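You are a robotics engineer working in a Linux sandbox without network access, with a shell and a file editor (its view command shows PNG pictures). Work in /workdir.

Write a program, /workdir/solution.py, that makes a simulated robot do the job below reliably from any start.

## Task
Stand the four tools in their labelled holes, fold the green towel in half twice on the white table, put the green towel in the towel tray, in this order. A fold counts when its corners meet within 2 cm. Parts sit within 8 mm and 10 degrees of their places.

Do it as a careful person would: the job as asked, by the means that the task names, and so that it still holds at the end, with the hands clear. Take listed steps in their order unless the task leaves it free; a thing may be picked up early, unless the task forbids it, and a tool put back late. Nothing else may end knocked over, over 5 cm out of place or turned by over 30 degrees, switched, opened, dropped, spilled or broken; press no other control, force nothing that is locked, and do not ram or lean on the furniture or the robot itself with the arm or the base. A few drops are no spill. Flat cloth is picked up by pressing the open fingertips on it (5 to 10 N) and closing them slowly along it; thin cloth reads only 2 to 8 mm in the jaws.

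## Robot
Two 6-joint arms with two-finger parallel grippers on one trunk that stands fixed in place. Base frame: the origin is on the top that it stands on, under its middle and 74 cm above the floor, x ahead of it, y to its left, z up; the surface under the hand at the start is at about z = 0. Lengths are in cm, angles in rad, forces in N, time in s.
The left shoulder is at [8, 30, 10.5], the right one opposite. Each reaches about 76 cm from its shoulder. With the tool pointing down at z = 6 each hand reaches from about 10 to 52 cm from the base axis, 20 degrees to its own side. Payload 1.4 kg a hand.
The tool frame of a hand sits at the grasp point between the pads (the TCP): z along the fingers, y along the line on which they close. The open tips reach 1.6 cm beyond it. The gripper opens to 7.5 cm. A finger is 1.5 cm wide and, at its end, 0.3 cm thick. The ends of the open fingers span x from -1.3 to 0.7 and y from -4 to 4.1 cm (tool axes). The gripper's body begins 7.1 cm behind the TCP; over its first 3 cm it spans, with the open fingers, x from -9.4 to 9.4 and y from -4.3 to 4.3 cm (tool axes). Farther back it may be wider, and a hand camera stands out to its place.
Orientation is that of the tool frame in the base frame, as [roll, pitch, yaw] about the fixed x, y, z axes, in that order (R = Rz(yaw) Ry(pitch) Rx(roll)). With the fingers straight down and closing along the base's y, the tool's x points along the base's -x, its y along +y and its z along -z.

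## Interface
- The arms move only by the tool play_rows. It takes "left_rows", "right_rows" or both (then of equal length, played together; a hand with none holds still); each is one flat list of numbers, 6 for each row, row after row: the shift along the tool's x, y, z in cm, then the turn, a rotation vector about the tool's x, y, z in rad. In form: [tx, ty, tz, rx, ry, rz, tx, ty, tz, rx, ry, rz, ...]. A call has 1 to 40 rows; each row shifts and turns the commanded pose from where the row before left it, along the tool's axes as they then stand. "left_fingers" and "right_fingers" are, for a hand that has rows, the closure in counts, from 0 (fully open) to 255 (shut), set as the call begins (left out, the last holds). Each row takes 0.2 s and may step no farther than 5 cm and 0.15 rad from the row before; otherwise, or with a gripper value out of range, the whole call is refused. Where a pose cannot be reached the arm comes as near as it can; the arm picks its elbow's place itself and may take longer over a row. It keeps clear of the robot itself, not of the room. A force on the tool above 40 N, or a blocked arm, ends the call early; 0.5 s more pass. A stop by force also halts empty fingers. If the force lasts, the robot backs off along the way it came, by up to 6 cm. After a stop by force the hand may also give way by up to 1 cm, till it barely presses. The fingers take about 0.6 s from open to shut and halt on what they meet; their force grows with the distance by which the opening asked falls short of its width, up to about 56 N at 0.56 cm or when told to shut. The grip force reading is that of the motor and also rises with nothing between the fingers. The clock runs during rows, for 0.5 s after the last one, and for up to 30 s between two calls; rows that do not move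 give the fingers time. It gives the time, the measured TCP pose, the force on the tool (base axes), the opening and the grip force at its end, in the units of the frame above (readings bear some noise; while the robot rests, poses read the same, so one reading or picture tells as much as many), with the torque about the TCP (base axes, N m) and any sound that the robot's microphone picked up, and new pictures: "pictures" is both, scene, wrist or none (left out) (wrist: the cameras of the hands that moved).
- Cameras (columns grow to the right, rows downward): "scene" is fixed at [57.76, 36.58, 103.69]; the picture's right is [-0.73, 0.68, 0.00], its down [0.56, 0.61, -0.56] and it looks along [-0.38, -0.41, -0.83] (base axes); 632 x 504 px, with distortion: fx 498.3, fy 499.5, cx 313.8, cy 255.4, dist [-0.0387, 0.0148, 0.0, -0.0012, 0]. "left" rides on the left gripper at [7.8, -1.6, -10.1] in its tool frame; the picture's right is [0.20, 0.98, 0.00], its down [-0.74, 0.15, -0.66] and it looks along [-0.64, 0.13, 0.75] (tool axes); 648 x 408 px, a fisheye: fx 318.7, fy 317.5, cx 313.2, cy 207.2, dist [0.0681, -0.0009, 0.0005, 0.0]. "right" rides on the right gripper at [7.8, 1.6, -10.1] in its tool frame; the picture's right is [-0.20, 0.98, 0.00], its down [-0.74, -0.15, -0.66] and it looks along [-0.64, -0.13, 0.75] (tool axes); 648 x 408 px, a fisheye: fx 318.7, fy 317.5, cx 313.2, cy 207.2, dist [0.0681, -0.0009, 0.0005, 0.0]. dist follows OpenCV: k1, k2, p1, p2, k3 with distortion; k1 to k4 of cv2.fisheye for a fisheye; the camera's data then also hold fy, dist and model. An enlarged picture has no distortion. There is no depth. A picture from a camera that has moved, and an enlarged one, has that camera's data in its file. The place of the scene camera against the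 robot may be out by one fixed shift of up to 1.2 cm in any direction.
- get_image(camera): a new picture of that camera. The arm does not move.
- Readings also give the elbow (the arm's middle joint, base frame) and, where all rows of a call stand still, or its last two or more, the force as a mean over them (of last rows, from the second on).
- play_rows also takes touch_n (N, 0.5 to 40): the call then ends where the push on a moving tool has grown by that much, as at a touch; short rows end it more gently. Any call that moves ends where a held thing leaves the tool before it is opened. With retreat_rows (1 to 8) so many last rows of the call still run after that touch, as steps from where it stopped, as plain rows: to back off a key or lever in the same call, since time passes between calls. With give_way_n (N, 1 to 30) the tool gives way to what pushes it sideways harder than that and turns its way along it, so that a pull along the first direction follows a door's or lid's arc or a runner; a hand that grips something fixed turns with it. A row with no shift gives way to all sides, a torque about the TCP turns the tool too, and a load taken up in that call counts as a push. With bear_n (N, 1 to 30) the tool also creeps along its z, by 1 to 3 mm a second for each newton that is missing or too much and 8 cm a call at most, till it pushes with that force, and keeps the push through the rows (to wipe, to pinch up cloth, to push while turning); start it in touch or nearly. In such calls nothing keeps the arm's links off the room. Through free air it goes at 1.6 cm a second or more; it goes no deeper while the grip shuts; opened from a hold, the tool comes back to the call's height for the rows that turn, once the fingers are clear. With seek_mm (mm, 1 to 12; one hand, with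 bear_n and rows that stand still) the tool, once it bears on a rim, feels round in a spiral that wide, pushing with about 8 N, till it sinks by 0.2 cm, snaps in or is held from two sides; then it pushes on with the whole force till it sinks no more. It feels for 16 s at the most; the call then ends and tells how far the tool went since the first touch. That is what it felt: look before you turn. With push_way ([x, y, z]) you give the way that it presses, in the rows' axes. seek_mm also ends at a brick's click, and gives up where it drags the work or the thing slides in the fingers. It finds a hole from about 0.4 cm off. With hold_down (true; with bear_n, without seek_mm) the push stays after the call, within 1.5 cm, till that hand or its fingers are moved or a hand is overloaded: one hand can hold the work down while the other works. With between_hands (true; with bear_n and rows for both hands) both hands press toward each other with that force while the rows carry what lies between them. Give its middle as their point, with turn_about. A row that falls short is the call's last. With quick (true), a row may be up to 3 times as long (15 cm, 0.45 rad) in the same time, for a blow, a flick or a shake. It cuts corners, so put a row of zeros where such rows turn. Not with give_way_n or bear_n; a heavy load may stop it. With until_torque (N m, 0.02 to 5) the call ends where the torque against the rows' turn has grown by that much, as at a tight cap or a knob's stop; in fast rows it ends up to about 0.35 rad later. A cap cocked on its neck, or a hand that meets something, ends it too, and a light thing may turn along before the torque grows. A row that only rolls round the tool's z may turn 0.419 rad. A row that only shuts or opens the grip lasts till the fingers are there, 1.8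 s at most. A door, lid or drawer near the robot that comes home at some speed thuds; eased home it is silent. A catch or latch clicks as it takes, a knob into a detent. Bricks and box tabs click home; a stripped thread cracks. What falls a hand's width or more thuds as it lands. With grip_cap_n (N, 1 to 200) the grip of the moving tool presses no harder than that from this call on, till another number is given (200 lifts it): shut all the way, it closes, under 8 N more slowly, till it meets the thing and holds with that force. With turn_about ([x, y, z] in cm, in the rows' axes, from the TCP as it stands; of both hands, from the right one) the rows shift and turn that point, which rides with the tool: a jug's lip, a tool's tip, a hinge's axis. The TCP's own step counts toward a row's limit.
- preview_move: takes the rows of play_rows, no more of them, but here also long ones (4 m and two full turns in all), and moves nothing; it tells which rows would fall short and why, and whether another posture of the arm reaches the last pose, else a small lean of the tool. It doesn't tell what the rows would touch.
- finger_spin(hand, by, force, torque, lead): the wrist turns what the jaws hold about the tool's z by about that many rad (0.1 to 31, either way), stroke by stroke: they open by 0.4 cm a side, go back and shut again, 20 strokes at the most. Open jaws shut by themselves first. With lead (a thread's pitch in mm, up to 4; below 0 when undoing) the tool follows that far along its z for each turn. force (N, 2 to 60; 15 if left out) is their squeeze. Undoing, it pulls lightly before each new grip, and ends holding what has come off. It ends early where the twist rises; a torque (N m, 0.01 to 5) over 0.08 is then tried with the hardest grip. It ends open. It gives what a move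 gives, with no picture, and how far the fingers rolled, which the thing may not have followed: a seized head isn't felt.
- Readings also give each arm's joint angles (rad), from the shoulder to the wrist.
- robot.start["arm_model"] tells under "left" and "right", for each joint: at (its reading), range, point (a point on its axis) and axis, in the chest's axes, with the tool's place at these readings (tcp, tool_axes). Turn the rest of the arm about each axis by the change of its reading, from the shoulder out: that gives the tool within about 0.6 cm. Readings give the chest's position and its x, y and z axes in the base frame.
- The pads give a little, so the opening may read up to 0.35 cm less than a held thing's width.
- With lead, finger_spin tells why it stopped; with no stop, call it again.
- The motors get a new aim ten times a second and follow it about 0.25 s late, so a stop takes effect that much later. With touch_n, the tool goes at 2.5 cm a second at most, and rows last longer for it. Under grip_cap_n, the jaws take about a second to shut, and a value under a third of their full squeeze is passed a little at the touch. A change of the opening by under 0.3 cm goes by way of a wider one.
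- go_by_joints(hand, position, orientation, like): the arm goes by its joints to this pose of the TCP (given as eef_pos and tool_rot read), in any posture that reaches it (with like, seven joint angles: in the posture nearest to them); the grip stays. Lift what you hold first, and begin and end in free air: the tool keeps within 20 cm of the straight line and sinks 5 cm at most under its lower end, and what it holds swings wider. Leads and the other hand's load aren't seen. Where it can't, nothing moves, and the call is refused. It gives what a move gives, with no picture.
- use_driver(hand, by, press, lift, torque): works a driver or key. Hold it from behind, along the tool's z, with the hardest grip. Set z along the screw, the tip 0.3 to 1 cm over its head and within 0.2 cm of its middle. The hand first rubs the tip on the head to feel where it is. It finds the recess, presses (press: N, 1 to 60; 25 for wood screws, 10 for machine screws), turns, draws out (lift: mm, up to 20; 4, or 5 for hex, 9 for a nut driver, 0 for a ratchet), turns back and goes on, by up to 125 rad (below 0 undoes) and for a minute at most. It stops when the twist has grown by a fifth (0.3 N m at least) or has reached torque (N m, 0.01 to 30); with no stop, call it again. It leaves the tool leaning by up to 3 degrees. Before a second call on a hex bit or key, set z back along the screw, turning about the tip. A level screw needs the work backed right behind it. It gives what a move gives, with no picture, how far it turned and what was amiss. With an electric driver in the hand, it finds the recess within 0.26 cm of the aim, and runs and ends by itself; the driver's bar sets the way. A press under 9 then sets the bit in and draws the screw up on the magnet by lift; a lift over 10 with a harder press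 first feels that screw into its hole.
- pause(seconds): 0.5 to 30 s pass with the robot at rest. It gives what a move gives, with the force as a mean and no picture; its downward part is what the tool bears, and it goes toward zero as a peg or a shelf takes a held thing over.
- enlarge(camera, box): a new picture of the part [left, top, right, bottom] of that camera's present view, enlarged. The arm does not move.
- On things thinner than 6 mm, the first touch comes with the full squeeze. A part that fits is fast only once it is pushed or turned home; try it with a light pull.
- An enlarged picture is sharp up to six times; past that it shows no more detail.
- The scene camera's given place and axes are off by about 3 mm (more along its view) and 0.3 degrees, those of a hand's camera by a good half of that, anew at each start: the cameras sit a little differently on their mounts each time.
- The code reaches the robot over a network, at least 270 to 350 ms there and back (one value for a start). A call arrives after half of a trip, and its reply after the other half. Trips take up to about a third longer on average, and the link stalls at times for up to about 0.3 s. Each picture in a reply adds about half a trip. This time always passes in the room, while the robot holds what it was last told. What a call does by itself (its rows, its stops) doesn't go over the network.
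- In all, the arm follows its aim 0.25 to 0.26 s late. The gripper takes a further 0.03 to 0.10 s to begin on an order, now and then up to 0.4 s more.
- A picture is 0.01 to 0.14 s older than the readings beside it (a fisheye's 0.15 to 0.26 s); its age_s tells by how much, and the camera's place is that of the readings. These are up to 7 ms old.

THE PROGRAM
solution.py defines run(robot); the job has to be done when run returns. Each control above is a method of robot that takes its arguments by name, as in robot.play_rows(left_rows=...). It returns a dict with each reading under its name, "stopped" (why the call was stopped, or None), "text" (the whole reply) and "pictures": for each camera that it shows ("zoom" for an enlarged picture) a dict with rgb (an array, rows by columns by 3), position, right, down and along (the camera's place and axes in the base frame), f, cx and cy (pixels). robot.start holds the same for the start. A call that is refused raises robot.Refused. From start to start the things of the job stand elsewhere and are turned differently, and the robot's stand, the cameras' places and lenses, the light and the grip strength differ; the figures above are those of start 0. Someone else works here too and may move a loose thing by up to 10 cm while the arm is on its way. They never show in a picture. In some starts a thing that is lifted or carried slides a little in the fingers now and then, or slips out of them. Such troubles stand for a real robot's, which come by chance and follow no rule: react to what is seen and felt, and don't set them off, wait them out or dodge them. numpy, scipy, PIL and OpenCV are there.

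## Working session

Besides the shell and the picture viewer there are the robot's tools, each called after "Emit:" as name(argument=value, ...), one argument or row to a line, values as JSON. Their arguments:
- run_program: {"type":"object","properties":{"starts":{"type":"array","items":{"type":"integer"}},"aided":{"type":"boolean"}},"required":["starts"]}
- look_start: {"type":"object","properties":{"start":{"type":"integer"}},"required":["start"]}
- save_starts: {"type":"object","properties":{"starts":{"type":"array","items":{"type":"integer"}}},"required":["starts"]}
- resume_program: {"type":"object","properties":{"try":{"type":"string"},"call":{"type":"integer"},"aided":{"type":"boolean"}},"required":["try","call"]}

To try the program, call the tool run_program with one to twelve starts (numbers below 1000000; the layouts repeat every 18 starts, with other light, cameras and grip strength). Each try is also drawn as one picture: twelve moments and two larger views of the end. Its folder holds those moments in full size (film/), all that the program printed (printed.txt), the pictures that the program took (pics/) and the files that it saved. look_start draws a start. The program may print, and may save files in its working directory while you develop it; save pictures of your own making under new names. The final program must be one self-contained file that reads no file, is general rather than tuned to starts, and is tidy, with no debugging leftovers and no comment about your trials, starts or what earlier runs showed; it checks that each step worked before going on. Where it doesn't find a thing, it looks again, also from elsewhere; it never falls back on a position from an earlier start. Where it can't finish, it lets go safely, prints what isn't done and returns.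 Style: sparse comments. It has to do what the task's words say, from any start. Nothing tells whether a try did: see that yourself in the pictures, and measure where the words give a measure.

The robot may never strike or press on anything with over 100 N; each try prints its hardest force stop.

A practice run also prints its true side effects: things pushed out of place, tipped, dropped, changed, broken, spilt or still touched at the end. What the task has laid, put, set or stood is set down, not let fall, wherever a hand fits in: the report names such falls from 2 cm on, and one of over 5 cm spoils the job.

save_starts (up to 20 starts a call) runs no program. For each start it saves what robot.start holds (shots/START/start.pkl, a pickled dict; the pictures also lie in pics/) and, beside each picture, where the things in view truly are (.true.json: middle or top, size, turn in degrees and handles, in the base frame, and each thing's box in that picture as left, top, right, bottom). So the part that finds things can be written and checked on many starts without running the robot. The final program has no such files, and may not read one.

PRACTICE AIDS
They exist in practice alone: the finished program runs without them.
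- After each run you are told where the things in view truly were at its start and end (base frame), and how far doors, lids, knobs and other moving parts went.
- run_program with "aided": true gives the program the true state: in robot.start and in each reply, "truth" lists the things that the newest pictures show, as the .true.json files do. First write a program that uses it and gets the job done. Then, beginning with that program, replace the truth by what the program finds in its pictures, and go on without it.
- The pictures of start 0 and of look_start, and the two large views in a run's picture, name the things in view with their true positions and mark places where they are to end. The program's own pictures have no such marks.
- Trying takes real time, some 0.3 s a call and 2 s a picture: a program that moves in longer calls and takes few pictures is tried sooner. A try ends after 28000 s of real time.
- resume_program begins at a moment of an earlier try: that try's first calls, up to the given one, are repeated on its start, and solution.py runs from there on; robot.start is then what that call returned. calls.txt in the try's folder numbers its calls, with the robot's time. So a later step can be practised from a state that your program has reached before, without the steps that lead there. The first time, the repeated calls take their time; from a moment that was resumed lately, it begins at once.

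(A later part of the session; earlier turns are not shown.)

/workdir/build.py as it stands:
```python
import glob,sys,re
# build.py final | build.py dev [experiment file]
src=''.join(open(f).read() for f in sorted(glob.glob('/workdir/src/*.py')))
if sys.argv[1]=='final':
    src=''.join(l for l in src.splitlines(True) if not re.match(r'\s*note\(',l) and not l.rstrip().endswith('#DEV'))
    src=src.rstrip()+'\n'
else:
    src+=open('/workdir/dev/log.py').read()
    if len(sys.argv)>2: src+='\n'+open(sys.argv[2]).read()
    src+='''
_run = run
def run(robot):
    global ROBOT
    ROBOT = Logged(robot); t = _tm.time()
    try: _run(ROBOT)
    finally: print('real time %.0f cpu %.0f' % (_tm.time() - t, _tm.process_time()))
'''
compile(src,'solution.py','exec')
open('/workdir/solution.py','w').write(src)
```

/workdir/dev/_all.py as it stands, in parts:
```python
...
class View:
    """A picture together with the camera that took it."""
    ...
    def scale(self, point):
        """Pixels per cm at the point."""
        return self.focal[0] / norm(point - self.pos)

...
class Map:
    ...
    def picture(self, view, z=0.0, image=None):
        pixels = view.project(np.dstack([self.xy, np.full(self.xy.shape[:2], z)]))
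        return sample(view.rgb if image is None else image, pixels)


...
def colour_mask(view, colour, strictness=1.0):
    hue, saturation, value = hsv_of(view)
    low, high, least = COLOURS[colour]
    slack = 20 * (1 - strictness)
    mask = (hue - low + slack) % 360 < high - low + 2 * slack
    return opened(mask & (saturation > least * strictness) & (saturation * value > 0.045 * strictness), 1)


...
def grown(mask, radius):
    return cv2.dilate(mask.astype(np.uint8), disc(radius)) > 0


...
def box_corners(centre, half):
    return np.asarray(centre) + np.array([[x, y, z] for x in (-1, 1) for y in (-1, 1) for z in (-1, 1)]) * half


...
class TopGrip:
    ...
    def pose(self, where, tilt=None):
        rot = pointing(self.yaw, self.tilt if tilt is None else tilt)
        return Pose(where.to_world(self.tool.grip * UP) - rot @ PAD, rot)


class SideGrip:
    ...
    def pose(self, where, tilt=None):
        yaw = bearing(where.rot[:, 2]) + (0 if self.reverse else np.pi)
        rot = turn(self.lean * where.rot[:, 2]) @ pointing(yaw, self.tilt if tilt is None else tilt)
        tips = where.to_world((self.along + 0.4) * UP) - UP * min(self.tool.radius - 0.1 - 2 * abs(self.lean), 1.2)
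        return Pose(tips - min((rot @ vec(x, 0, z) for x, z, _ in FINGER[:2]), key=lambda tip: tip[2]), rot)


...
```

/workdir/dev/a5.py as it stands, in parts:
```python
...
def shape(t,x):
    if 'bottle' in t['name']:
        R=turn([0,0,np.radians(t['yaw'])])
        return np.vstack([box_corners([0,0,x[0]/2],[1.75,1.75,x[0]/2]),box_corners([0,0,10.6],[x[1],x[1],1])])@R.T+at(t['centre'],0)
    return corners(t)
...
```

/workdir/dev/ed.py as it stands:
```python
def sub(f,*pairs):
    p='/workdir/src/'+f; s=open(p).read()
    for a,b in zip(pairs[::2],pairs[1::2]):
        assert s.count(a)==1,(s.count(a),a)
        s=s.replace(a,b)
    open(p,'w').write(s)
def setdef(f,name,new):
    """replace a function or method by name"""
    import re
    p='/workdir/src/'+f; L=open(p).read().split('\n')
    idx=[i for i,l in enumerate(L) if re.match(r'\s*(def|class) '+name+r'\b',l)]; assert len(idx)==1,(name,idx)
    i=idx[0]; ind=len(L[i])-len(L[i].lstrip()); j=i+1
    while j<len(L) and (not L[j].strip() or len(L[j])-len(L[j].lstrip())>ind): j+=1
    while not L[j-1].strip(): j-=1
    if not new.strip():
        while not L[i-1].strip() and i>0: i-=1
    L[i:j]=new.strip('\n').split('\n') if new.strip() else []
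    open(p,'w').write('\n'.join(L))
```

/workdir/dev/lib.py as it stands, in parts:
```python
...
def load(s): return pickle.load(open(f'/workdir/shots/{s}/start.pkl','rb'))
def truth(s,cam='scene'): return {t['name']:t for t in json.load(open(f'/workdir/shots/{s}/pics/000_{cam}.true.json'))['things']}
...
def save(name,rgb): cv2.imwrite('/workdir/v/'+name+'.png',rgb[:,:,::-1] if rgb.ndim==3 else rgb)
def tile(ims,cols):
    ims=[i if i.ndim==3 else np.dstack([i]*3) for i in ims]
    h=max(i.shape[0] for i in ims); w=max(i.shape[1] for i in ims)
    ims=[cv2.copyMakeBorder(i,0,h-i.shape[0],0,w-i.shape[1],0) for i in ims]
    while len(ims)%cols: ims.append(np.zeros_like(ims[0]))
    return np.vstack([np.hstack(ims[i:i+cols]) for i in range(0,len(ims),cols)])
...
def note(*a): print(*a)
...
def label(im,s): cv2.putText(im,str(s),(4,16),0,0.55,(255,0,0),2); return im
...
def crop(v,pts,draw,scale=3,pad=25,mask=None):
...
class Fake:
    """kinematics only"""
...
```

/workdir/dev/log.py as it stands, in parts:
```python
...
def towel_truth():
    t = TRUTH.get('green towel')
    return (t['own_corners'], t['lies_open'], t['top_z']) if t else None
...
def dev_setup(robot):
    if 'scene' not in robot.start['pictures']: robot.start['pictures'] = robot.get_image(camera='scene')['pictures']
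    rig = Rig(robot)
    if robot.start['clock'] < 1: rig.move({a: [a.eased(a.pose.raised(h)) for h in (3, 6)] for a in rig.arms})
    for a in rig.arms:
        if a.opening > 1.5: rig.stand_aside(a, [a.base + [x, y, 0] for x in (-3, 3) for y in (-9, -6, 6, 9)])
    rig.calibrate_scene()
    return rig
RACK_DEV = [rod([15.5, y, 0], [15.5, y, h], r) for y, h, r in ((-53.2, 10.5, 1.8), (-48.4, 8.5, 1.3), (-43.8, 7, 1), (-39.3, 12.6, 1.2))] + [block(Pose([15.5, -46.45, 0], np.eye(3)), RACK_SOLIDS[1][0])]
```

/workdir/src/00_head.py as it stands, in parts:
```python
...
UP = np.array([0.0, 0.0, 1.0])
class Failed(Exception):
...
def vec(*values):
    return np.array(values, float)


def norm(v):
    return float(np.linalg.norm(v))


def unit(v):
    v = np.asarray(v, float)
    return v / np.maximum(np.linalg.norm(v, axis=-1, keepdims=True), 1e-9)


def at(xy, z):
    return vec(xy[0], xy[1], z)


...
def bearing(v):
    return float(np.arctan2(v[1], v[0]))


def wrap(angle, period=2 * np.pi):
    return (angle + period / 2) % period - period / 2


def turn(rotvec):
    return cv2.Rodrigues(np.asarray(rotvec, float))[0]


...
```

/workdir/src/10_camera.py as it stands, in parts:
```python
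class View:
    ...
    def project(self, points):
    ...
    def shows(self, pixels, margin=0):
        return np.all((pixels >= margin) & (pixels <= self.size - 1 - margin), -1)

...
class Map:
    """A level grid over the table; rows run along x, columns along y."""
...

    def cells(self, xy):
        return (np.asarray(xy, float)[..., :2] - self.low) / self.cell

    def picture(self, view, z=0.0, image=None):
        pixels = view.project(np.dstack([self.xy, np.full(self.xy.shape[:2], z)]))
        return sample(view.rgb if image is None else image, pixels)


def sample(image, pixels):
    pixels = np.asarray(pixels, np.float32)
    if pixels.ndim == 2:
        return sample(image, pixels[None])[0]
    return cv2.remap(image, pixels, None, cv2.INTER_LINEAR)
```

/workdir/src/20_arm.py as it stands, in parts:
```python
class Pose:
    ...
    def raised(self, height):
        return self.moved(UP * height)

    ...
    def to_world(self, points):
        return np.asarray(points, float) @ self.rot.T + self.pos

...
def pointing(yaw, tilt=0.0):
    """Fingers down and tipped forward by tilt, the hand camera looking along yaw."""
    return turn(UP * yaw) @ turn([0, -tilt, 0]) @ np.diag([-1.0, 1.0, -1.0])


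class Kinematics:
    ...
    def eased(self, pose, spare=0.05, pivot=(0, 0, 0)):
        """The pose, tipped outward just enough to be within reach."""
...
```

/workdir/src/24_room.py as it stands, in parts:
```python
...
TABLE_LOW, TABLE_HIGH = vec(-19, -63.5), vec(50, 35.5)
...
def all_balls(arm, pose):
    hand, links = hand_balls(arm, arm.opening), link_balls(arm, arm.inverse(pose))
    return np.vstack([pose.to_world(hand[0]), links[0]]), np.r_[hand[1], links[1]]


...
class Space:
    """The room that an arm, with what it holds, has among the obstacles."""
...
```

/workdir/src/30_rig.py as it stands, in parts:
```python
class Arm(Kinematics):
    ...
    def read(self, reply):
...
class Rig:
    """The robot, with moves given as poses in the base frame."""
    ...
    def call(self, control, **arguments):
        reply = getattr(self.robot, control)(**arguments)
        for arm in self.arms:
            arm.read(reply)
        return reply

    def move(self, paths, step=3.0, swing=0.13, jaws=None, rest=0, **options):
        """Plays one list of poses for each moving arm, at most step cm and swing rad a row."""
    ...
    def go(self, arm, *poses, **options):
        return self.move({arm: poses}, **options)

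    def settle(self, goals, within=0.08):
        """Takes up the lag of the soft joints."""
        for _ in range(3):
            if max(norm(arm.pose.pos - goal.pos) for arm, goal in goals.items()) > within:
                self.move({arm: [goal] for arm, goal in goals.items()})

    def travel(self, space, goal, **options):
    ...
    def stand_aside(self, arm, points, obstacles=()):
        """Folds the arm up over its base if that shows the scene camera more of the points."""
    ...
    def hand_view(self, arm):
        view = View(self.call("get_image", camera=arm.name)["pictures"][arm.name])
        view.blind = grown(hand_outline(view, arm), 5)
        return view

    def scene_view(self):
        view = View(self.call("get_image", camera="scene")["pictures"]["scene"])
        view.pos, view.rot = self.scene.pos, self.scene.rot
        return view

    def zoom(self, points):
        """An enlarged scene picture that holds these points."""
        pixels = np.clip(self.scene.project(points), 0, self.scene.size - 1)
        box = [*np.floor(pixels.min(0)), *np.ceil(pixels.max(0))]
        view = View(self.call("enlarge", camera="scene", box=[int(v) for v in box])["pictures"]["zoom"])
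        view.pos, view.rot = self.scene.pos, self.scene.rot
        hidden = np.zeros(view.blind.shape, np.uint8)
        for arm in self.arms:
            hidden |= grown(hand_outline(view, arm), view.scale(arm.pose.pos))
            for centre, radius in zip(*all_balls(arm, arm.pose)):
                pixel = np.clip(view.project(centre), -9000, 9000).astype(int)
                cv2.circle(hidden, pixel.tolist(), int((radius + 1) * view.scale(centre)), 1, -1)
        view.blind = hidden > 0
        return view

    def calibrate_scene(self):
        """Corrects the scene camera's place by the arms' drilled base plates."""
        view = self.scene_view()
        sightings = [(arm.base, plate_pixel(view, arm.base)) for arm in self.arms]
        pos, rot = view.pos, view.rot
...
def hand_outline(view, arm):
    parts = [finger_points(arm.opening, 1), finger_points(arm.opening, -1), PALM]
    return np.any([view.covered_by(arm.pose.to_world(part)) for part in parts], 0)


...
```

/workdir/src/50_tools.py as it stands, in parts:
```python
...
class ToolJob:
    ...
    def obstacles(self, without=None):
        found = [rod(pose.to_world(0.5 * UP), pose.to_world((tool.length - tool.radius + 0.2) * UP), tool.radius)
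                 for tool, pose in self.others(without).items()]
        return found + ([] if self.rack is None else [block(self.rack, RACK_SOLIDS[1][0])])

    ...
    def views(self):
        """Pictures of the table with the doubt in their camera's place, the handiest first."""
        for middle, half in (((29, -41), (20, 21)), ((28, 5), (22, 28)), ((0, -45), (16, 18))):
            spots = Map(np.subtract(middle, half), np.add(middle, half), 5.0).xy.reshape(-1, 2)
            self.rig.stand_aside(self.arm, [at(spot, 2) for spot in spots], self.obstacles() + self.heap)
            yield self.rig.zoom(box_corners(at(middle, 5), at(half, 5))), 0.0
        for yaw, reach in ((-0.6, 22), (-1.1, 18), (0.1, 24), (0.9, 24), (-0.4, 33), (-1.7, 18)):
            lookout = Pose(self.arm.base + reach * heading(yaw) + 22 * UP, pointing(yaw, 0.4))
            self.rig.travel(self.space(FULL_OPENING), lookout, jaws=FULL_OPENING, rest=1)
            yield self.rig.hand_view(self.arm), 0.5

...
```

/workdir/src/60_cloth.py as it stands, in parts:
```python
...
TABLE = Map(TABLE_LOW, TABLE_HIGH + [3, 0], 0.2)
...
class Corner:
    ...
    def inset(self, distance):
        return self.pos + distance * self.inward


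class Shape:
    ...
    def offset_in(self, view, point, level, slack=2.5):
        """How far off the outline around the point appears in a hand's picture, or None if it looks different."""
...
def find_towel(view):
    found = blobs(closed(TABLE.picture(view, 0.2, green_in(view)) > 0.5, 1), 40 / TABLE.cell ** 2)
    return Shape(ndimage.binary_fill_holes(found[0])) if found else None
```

View /workdir/v/m.png

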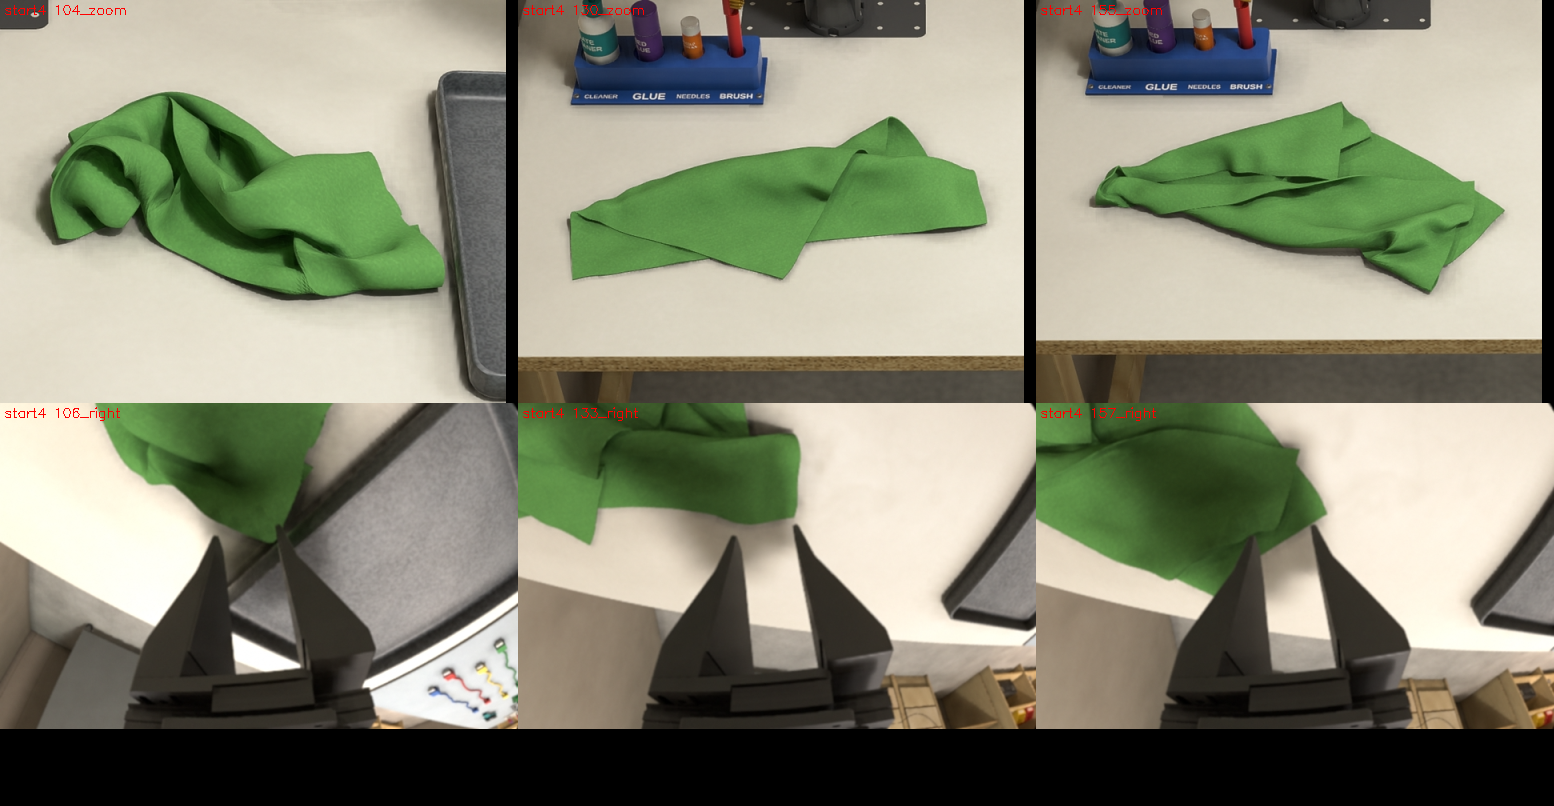

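View /workdir/runs/008_start4/film.png

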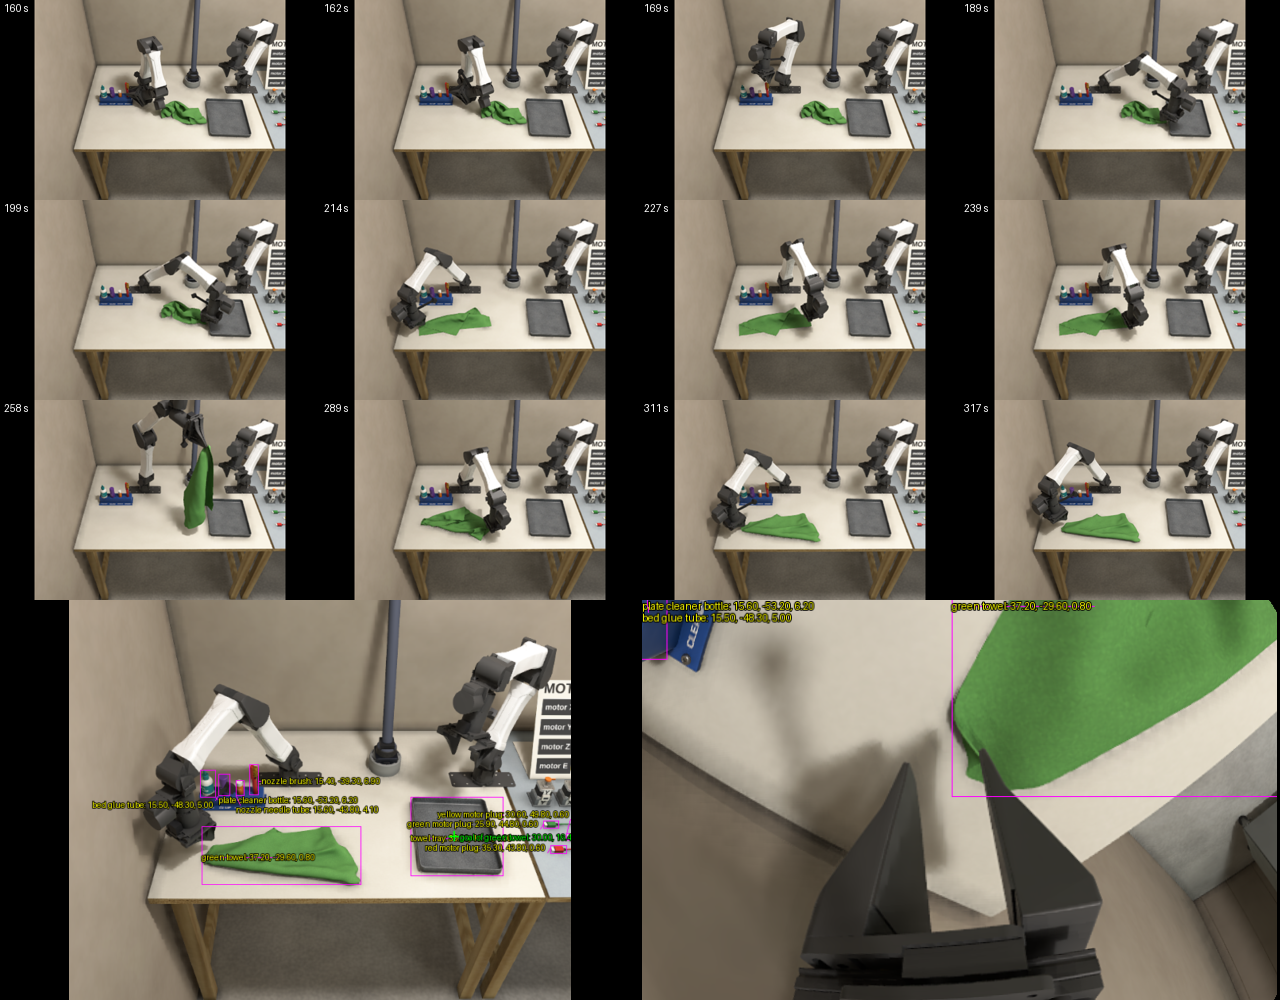

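View /workdir/start0/pics/000_scene.png

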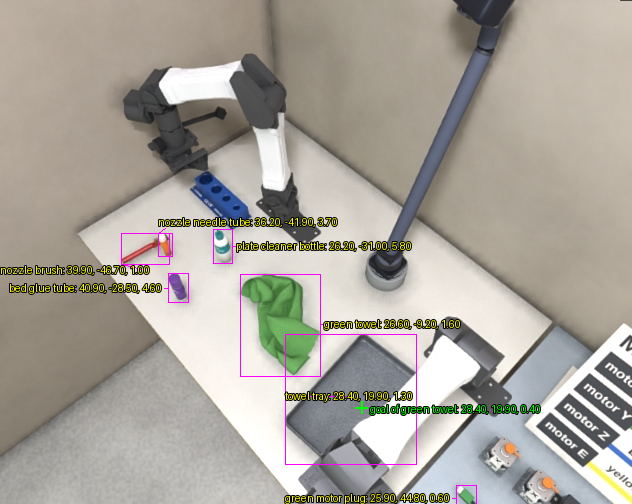

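```bash
cd /workdir && cat > dev/a23.py <<'E'
exec(open('/workdir/dev/lib.py').read())
d=load(0); a=Arm('right',d); print(a.low,a.high); a=Arm('left',d); print(a.low,a.high)
ims=[]
for s in range(18):
    d=load(s); v=View(d['pictures']['scene']); t=truth(s)['towel tray']
    print(s,v.pos,{k:t[k] for k in t if k in('centre','turn','yaw','size','middle')} if s else t)
    ims.append(label(TABLE.picture(v,1.5)[100:,250:].copy(),s))
save('m',tile(ims,6))
print(truth(0)['green towel'])
E
python3 dev/a23.py
```

```text
[-2.58 -1.54 -1.54 -1.54 -1.54 -2.06] [3.02 2.06 1.48 1.54 1.54 2.06]
[-3.02 -1.54 -1.54 -1.54 -1.54 -2.06] [2.58 2.06 1.48 1.54 1.54 2.06]
0 [ 57.76  36.58 103.69] {'name': 'towel tray', 'centre': [28.4, 19.9, 1.3], 'size': [21.5, 26.5, 2.5], 'yaw': 96.0, 'tilt': 0, 'foot_top_z': [0.0, 2.5], 'box': [285, 334, 416, 464]}
1 [ 91.08 -27.39  93.88] {'centre': [28.8, 22.7, 1.3], 'size': [21.5, 26.5, 2.5], 'yaw': 92.0}
2 [22.48 63.27 97.41] {'centre': [31.0, 21.3, 1.3], 'size': [21.5, 26.5, 2.5], 'yaw': 87.0}
3 [ 68.48 -51.09 104.4 ] {'centre': [28.2, 20.7, 1.3], 'size': [21.5, 26.5, 2.5], 'yaw': 83.0}
4 [125.73 -21.74 105.96] {'centre': [30.0, 16.4, 1.3], 'size': [21.5, 26.5, 2.5], 'yaw': 87.0}
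5 [ 91.03 -45.04  86.94] {'centre': [32.7, 21.3, 1.3], 'size': [21.5, 26.5, 2.5], 'yaw': 97.0}
6 [101.71 -10.68  81.08] {'centre': [32.5, 20.6, 1.3], 'size': [21.5, 26.5, 2.5], 'yaw': 94.0}
7 [ 99.03 -33.22  81.73] {'centre': [27.2, 21.5, 1.3], 'size': [21.5, 26.5, 2.5], 'yaw': 97.0}
8 [111.45  20.16 118.05] {'centre': [33.0, 21.9, 1.3], 'size': [21.5, 26.5, 2.5], 'yaw': 94.0}
9 [15.14 60.31 99.47] {'centre': [33.7, 18.7, 1.3], 'size': [21.5, 26.5, 2.5], 'yaw': 80.0}
10 [24.17 63.96 94.56] {'centre': [31.5, 18.1, 1.3], 'size': [21.5, 26.5, 2.5], 'yaw': 83.0}
11 [ 89.91 -40.01  90.44] {'centre': [27.2, 22.0, 1.3], 'size': [21.5, 26.5, 2.5], 'yaw': 96.0}
12 [92.62  1.58 89.94] {'centre': [29.1, 18.9, 1.3], 'size': [21.5, 26.5, 2.5], 'yaw': 104.0}
13 [101.78 -23.65  81.03] {'centre': [27.1, 22.9, 1.3], 'size': [21.5, 26.5, 2.5], 'yaw': 88.0}
14 [103.42 -12.27  77.7 ] {'centre': [32.7, 19.7, 1.3], 'size': [21.5, 26.5, 2.5], 'yaw': 108.0}
15 [56.5  58.52 88.01] {'centre': [26.6, 19.6, 1.3], 'size': [21.5, 26.5, 2.5], 'yaw': 85.0}
16 [95.77  4.1  85.14] {'centre': [33.5, 18.3, 1.3], 'size': [21.5, 26.5, 2.5], 'yaw': 79.0}
17 [67.44 35.18 98.85] {'centre': [27.1, 19.1, 1.3], 'size': [21.5, 26.5, 2.5], 'yaw': 98.0}
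{'name': 'green towel', 'centre': [26.6, -9.2, 1.6], 'corners': [[34.1, 4.4, 0.6], [23.1, 1.0, 1.3], [19.0, -15.0, 1.8], [30.3, -19.5, 1.0]], 'top_z': 5.8, 'own_corners': [[21.3, -13.7, 0.1], [30.3, -19.5, 1.0], [28.5, 3.7, 0.1], [23.9, 1.1, 0.1]], 'lies_open': 0.24, 'box': [240, 274, 320, 376]}
```

View /workdir/v/m.png

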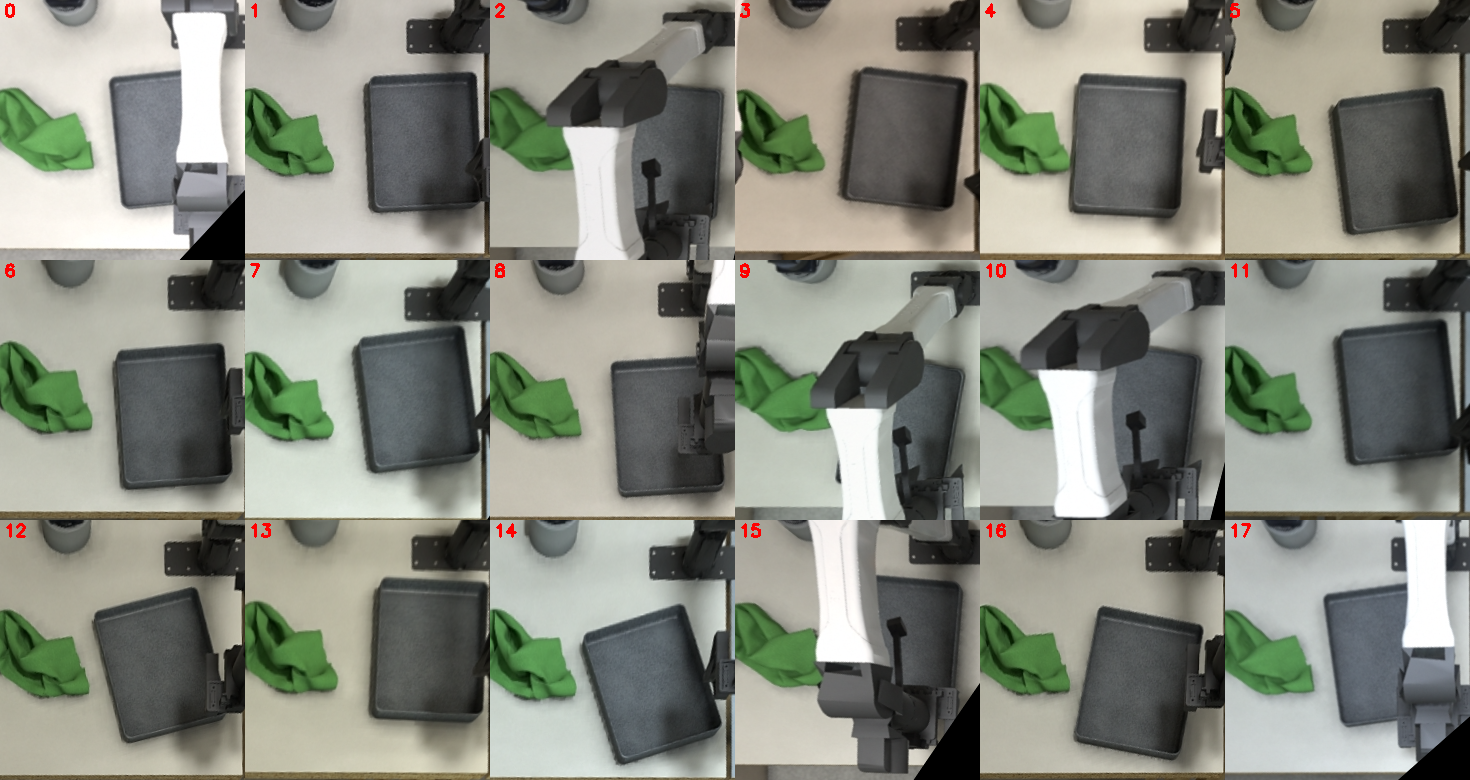

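```bash
cd /workdir && cat > src/55_tray.py <<'E'
# Tray frame: on the table under its middle, x along its length.
TRAY_HALF, TRAY_HEIGHT, TRAY_FLOOR = vec(13.25, 10.75), 2.5, 0.4
TRAY = box_corners([0, 0, TRAY_HEIGHT / 2], at(TRAY_HALF, TRAY_HEIGHT / 2))
QUADRANTS = np.array([[1, 1, 0], [-1, 1, 0], [-1, -1, 0], [1, -1, 0]])


def tray_contrast(view, shade, middles, yaw, gap):
    """How much darker it is inside the tray's outline than outside, for each place of its middle."""
    corners = (QUADRANTS * at(TRAY_HALF, 0)) @ turn(UP * yaw).T
    sides = []
    for a, b in zip(corners, np.roll(corners, 1, 0)):
        edge, outward = middles[:, None] + np.linspace(a, b, 14)[2:-2], unit(a + b)
        edge[..., 2] = TRAY_HEIGHT * ((view.pos - edge) @ outward < 0)
        steps = sample(shade, view.project(edge + gap * outward)) - sample(shade, view.project(edge - gap * outward))
        sides.append(np.nan_to_num(np.tanh(steps / 0.8) * view.shows(view.project(edge), 8)).mean(1))
    return np.mean(sides, 0)


def find_tray(view):
    shade = np.log(cv2.GaussianBlur(view.rgb.mean(2).astype(np.float32), (0, 0), 0.7) + 6)
    shade[view.blind | grown(colour_mask(view, "green"), 2)] = np.nan
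    middles, yaws = Map(TABLE_LOW + 9, TABLE_HIGH - 6, 1.2).points(), np.arange(0, np.pi, 0.08)
    for gap in (1.0, 0.4, 0.2):
        scores = np.array([tray_contrast(view, shade, middles, yaw, gap) for yaw in yaws])
        turned, placed = np.unravel_index(np.argmax(scores), scores.shape)
        middle, yaw = middles[placed], yaws[turned]
        middles, yaws = Map(middle - gap, middle + gap, gap / 5).points(), yaw + gap * np.linspace(-0.08, 0.08, 9)
    note("tray", middle, np.degrees(yaw), scores.max())
    return Pose(middle, turn(UP * wrap(yaw, np.pi))) if scores.max() > 0.3 else None


E
python3 - <<'E'
exec(open('/workdir/dev/ed.py').read())
sub('10_camera.py','''    def cells(self, xy):''','''    def points(self, z=0.0):
        return np.c_[self.xy.reshape(-1, 2), np.full(self.xy[..., 0].size, z)]

    def cells(self, xy):''','''        pixels = view.project(np.dstack([self.xy, np.full(self.xy.shape[:2], z)]))
        return sample(view.rgb if image is None else image, pixels)''','''        return sample(view.rgb if image is None else image, view.project(self.points(z)).reshape(self.xy.shape))''')
sub('50_tools.py','''            spots = Map(np.subtract(middle, half), np.add(middle, half), 5.0).xy.reshape(-1, 2)
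            self.rig.stand_aside(self.arm, [at(spot, 2) for spot in spots], self.obstacles() + self.heap)''','''            spots = Map(np.subtract(middle, half), np.add(middle, half), 5.0).points(2)
            self.rig.stand_aside(self.arm, spots, self.obstacles() + self.heap)''')
E
cat > dev/a24.py <<'E'
exec(open('/workdir/dev/lib.py').read())
import time
for s in range(18):
    d=load(s); v=View(d['pictures']['scene']); t=truth(s)['towel tray']
    rig=Rig(Fake(d)); t0=time.time()
    print(s,t['centre'],t['yaw']-90,end=' '); p=find_tray(v)
    if p: print('      ',(p.pos-t['centre'])[:2], round(np.degrees(bearing(p.rot[:,0]))-t['yaw']+90,1), time.time()-t0)
E
python3 dev/a24.py
```

```text
0 [28.4, 19.9, 1.3] 6.0 tray [-7.96 23.98  0.  ] 89.38141604040842 0.22609314
1 [28.8, 22.7, 1.3] 2.0 tray [29.88 22.02  0.  ] 2.7501974166279517 0.47103983
       [ 1.08 -0.68] 0.8 1.1180031299591064
2 [31.0, 21.3, 1.3] -3.0 tray [14.28 23.98  0.  ] 90.06896539456541 0.23787707
3 [28.2, 20.7, 1.3] -7.0 tray [29.12 19.82  0.  ] 173.0332541295086 0.46193463
       [ 0.92 -0.88] 0.0 1.0865952968597412
4 [30.0, 16.4, 1.3] -3.0 tray [29.68 15.86  0.  ] 176.70018401834588 0.46295196
       [-0.32 -0.54] -0.3 1.0756630897521973
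5 [32.7, 21.3, 1.3] 7.0 tray [33.64 20.1   0.  ] 7.333859777674538 0.46304184
       [ 0.94 -1.2 ] 0.3 1.0829534530639648
6 [32.5, 20.6, 1.3] 4.0 tray [32.56 20.82  0.  ] 4.125296124941927 0.44866428
       [0.06 0.22] 0.1 1.084437608718872
7 [27.2, 21.5, 1.3] 7.0 tray [29.6  20.58  0.  ] 6.875493541569878 0.33372337
       [ 2.4  -0.92] -0.1 1.1043148040771484
8 [33.0, 21.9, 1.3] 4.0 tray [33.8  22.06  0.  ] 3.437746770784939 0.31876266
       [0.8  0.16] -0.6 1.1495771408081055
9 [33.7, 18.7, 1.3] -10.0 tray [26.72 17.34  0.  ] 80.67245755441992 0.18043612
10 [31.5, 18.1, 1.3] -7.0 tray [ 25.88 -46.1    0.  ] 10.084057194302488 0.2295557
11 [27.2, 22.0, 1.3] 6.0 tray [27.92 20.62  0.  ] 6.187944187412891 0.3572808
       [ 0.72 -1.38] 0.2 1.060286283493042
12 [29.1, 18.9, 1.3] 14.0 tray [29.68 18.22  0.  ] 15.12608579145373 0.3983971
       [ 0.58 -0.68] 1.1 1.0829682350158691
13 [27.1, 22.9, 1.3] -2.0 tray [26.84 22.98  0.  ] 177.15855025445055 0.397887
       [-0.26  0.08] -0.8 1.0743694305419922
14 [32.7, 19.7, 1.3] 18.0 tray [34.4  18.42  0.  ] 16.730367617820036 0.38865528
       [ 1.7  -1.28] -1.3 1.039245843887329
15 [26.6, 19.6, 1.3] -5.0 tray [-1.88 24.3   0.  ] 90.29814851261774 0.28782284
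16 [33.5, 18.3, 1.3] -11.0 tray [33.36 18.18  0.  ] 168.67877488651436 0.41946095
       [-0.14 -0.12] -0.3 1.098226547241211
17 [27.1, 19.1, 1.3] 8.0 tray [28.12 18.78  0.  ] 8.021409131831525 0.29568237
```

```bash
cd /workdir && cat > dev/a25.py <<'E'
exec(open('/workdir/dev/lib.py').read())
ims=[]
for s in (7,14,5,13):
    d=load(s); t=truth(s)['towel tray']
    rig=Rig(Fake(d)); rig.calibrate_scene(); v=rig.scene
    p=Pose(at(t['centre'],0),turn(UP*np.radians(t['yaw']-90)))
    P=p.to_world(TRAY)
    ims.append(crop(v,P,[P[P[:,2]>1],P[P[:,2]<1]],4,10))
save('m',tile(ims,2))
E
python3 dev/a25.py
```

```text
scene shift [-0.15 -0.26  1.05] [True, True]
scene shift [-0.04  0.39  0.81] [True, True]
scene shift [0.21 0.04 0.69] [True, True]
scene shift [ 0.05 -0.26 -0.14] [True, True]
```

View /workdir/v/m.png

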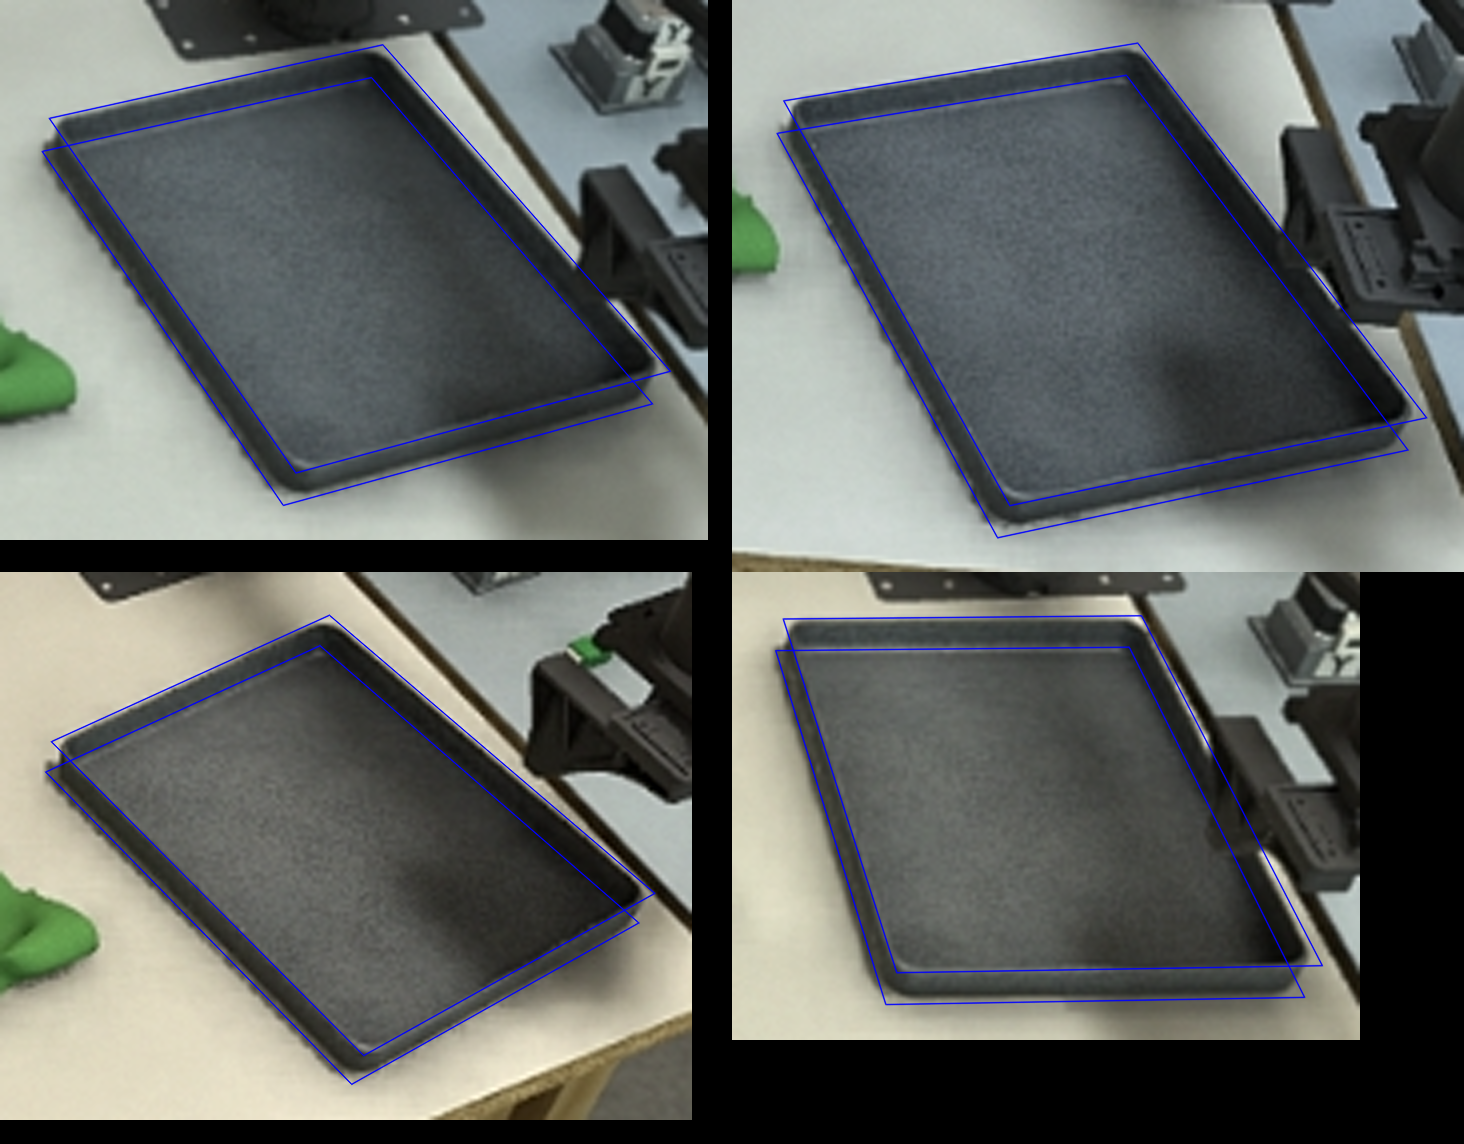

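```bash
cd /workdir && python3 - <<'E'
exec(open('/workdir/dev/ed.py').read())
sub('55_tray.py','vec(13.25, 10.75), 2.5','vec(13.0, 10.55), 2.5','(1.0, 0.4, 0.2)','(1.0, 0.5, 0.3)')
setdef('30_rig.py','zoom','''
    def zoom(self, points):
        """An enlarged scene picture that holds these points."""
        pixels = np.clip(self.scene.project(points), 0, self.scene.size - 1)
        box = [*np.floor(pixels.min(0)), *np.ceil(pixels.max(0))]
        return self.from_scene(self.call("enlarge", camera="scene", box=[int(v) for v in box])["pictures"]["zoom"])

    def from_scene(self, picture):
        view = View(picture)
        view.pos, view.rot = self.scene.pos, self.scene.rot
        hidden = np.zeros(view.blind.shape, np.uint8)
        for arm in self.arms:
            hidden |= grown(hand_outline(view, arm), view.scale(arm.pose.pos))
            for centre, radius in zip(*all_balls(arm, arm.pose)):
                pixel = np.clip(view.project(centre), -9000, 9000).astype(int)
                cv2.circle(hidden, pixel.tolist(), int((radius + 1) * view.scale(centre)), 1, -1)
        view.blind = hidden > 0
        return view
''')
setdef('30_rig.py','scene_view','''
    def scene_view(self):
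        return self.from_scene(self.call("get_image", camera="scene")["pictures"]["scene"])
''')
E
cat > dev/a24.py <<'E'
exec(open('/workdir/dev/lib.py').read())
import io,contextlib
for s in range(18):
    d=load(s); t=truth(s)['towel tray']
    rig=Rig(Fake(d))
    with contextlib.redirect_stdout(io.StringIO()) as o:
        rig.calibrate_scene(); p=find_tray(rig.scene_view())
    print(s,o.getvalue().split()[-1],p and ((p.pos-t['centre'])[:2], round(np.degrees(bearing(p.rot[:,0]))-t['yaw']+90,1)))
E
python3 dev/a24.py
```

```text
0 0.3271221 (array([-0. ,  0.1]), np.float64(-0.3))
1 0.59437555 (array([-0. , -0.4]), np.float64(0.3))
2 0.22951053 None
3 0.6586839 (array([-0. , -0.5]), np.float64(0.0))
4 0.6379416 (array([-0.1, -0.3]), np.float64(0.0))
5 0.645439 (array([ 0.2, -0.1]), np.float64(-0.1))
6 0.570981 (array([ 0.1, -0.5]), np.float64(0.0))
7 0.5989036 (array([-0. , -0.3]), np.float64(0.4))
8 0.5206813 (array([-0.1, -0.1]), np.float64(-0.6))
9 0.27802166 None
10 0.23107962 None
11 0.60472584 (array([ 0.1, -0.4]), np.float64(0.9))
12 0.56630534 (array([-0.1, -0.1]), np.float64(-0.2))
13 0.51447874 (array([-0. , -0.5]), np.float64(-0.4))
14 0.6049286 (array([-0. , -0.2]), np.float64(-0.8))
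15 0.31559318 (array([-30.1,   6.8]), np.float64(5.0))
16 0.61639535 (array([0.1, 0. ]), np.float64(0.0))
17 0.3528853 (array([-0.1,  0. ]), np.float64(0.6))
```

```bash
cd /workdir && python3 - <<'E'
exec(open('/workdir/dev/ed.py').read())
sub('55_tray.py','vec(13.0, 10.55)','vec(13.0, 10.7)','scores.max() > 0.3','scores.max() > 0.38')
E
cat > src/70_hands.py <<'E'
TIP = vec(0.2, 0, 1.6)


def tip_of(arm):
    return arm.pose.to_world(TIP)


def reaching(arm, point, yaw, tilt=0.0):
    """The hand with its fingertips at the point, tipped outward as far as it has to be; None if out of reach."""
    outward = bearing(point - arm.base)
    rot = pointing(outward + np.clip(wrap(yaw - outward), -1.7, 1.7), tilt)
    return arm.eased(Pose(point - rot @ TIP, rot), 0.06, TIP)


class Hands:
    """Pinches, moves and releases cloth."""

    def __init__(self, rig, obstacles):
        self.rig, self.obstacles = rig, obstacles
        self.levels, self.yaws = dict.fromkeys(rig.arms, 0.0), dict.fromkeys(rig.arms, 0.0)

    def other(self, arm):
        return self.rig.left if arm is self.rig.right else self.rig.right

    def around(self, arm, other_pose=None):
        centres, radii = all_balls(self.other(arm), other_pose or self.other(arm).pose)
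        return self.obstacles + [lambda points: (cdist(points, centres) - radii).min(1) - 1.0]

    def pinch(self, arm, shape, point, yaw=None, tilt=0.0, jaws=3.0, press=6):
        rig = self.rig
        self.yaws[arm] = bearing(point - arm.base) if yaw is None else yaw
        rot = reaching(arm, point + 4 * UP, self.yaws[arm], tilt).rot
        down = (-UP @ rot).tolist()

        def at_height(spot, height):
            return Pose(at(spot, self.levels[arm] + height) - rot @ TIP, rot)

        above = reaching(arm, point + 8 * UP, self.yaws[arm], tilt)
        rig.travel(Space(arm, self.around(arm), max(jaws, arm.opening)), above, jaws=jaws)
        rig.go(arm, at_height(point, 4), step=1.5, rest=1)
        view = rig.hand_view(arm)
        for attempt in range(2):
            offset = shape.offset_in(view, point, self.levels[arm] + 0.1)
            if offset is None:
                raise Failed("the towel is no longer as it was")
            if attempt and norm((tip_of(arm) - point - offset)[:2]) < 0.45:
                break
            if attempt:
                rig.go(arm, arm.pose.raised(1.2), step=0.6)
            rig.go(arm, at_height(point + offset, 1.2), step=1.2)
            rig.settle({arm: at_height(point + offset, 1.2)}, 0.2)
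            rig.go(arm, arm.pose, rest=10, bear_n=press, push_way=down)
            self.levels[arm] = np.clip(tip_of(arm)[2] - 0.15, -1.2, 1.2)
            note("touch", arm.name, tip_of(arm) - point - offset, arm.force)
        rig.go(arm, arm.pose, rest=6, bear_n=press, push_way=down, jaws=0, grip_cap_n=200)
        note("pinched", arm.name, arm.opening, tip_of(arm), arm.force, towel_truth())
        return offset

    def carry(self, tracks, yaws=None, step=2.0, **options):
        """Moves the fingertips through the points in step with each other, turning the hands to the yaws on the way."""
        tracks = {arm: np.array([tip_of(arm), *points]) for arm, points in tracks.items()}
        run = np.r_[0, np.cumsum(np.max([np.linalg.norm(np.diff(t, axis=0), axis=1) for t in tracks.values()], 0))]
        marks = np.linspace(0, run[-1], int(run[-1] / step) + 2)[1:]
        paths = {}
        for arm, track in tracks.items():
            points = np.transpose([np.interp(marks, run, axis) for axis in track.T])
            turns = np.interp(marks, run[[0, -1]], [self.yaws[arm], (yaws or self.yaws)[arm]])
            paths[arm], self.yaws[arm] = [reaching(arm, *way) for way in zip(points, turns)], turns[-1]
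            if not all(paths[arm]):
                raise Failed(f"the {arm.name} hand cannot reach far enough")
        reply = self.rig.move(paths, step=1.5 * step, **options)
        note("carried", [(tip_of(arm), arm.opening, arm.force) for arm in tracks], towel_truth())
        return reply

    def release(self, *arms, jaws=3.0):
        self.rig.move({arm: [arm.pose] for arm in arms}, jaws=jaws, rest=2)
        self.carry({arm: [tip_of(arm) + 6 * UP] for arm in arms})

    def look(self, arms=None):
        for arm in self.rig.arms if arms is None else arms:
            self.rig.stand_aside(arm, Map([18, -54], [50, 6], 5.0).points(), self.around(arm))
        return find_towel(self.rig.zoom(box_corners([32, -22, 0], [20, 32, 0])))


E
cat > dev/e5.py <<'E'
def show(s):
    cs = s.corners(); note(round(s.area), [(np.round(c.pos[:2], 1).tolist(), round(np.degrees(c.angle))) for c in cs]); return cs
def run(robot):
    rig = dev_setup(robot); L, R = rig.arms; H = Hands(rig, RACK_DEV)
    s = H.look(); cs = show(s)
    c = min(cs, key=lambda c: c.angle)
    H.pinch(R, s, c.inset(2.2))
    H.carry({R: [tip_of(R) + 12 * UP, vec(35, -1, 54)]}, {R: 0.78}, rest=3)
    H.carry({R: [vec(35, -8, 46), vec(35, -22, 38), vec(35, -42, 28), vec(35, -44, 23)]}, {R: -0.4})
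    s = H.look([L]); cs = show(s)
    c = max(cs, key=lambda c: c.pos[1])
    H.pinch(L, s, c.inset(2.2))
    d = norm(tip_of(L) - tip_of(R)); note("distance", d)
    H.carry({L: [tip_of(L) + 10 * UP, vec(28, -1, 28)], R: [tip_of(R), vec(28, -1 - d + 1, 28)]}, rest=3)
    for i in range(8):
        rig.hand_view(R); rig.zoom(box_corners([28, -23, 14], [8, 28, 16]))
        r = H.carry({R: [tip_of(R) - [0, 1.5, 0]]}, step=0.3, touch_n=6)
        note("stretch", norm(tip_of(L) - tip_of(R)), r["stopped"], L.force, R.force, L.opening)
        if r["stopped"] or norm(tip_of(L) - tip_of(R)) > 45: break
    rig.hand_view(R); rig.zoom(box_corners([28, -23, 14], [8, 28, 16]))
    d = norm(tip_of(L) - tip_of(R)) - 1
    way = [(28, 27), (36, 18), (45, 8), (47, 0.8)]
    H.carry({L: [vec(x, -1, z) for x, z in way], R: [vec(x, -1 - d, z) for x, z in way]})
    s = H.look([]); cs = show(s)
    rig.scene_view()
E
python3 build.py dev dev/e5.py
```

```text
(no output)
```

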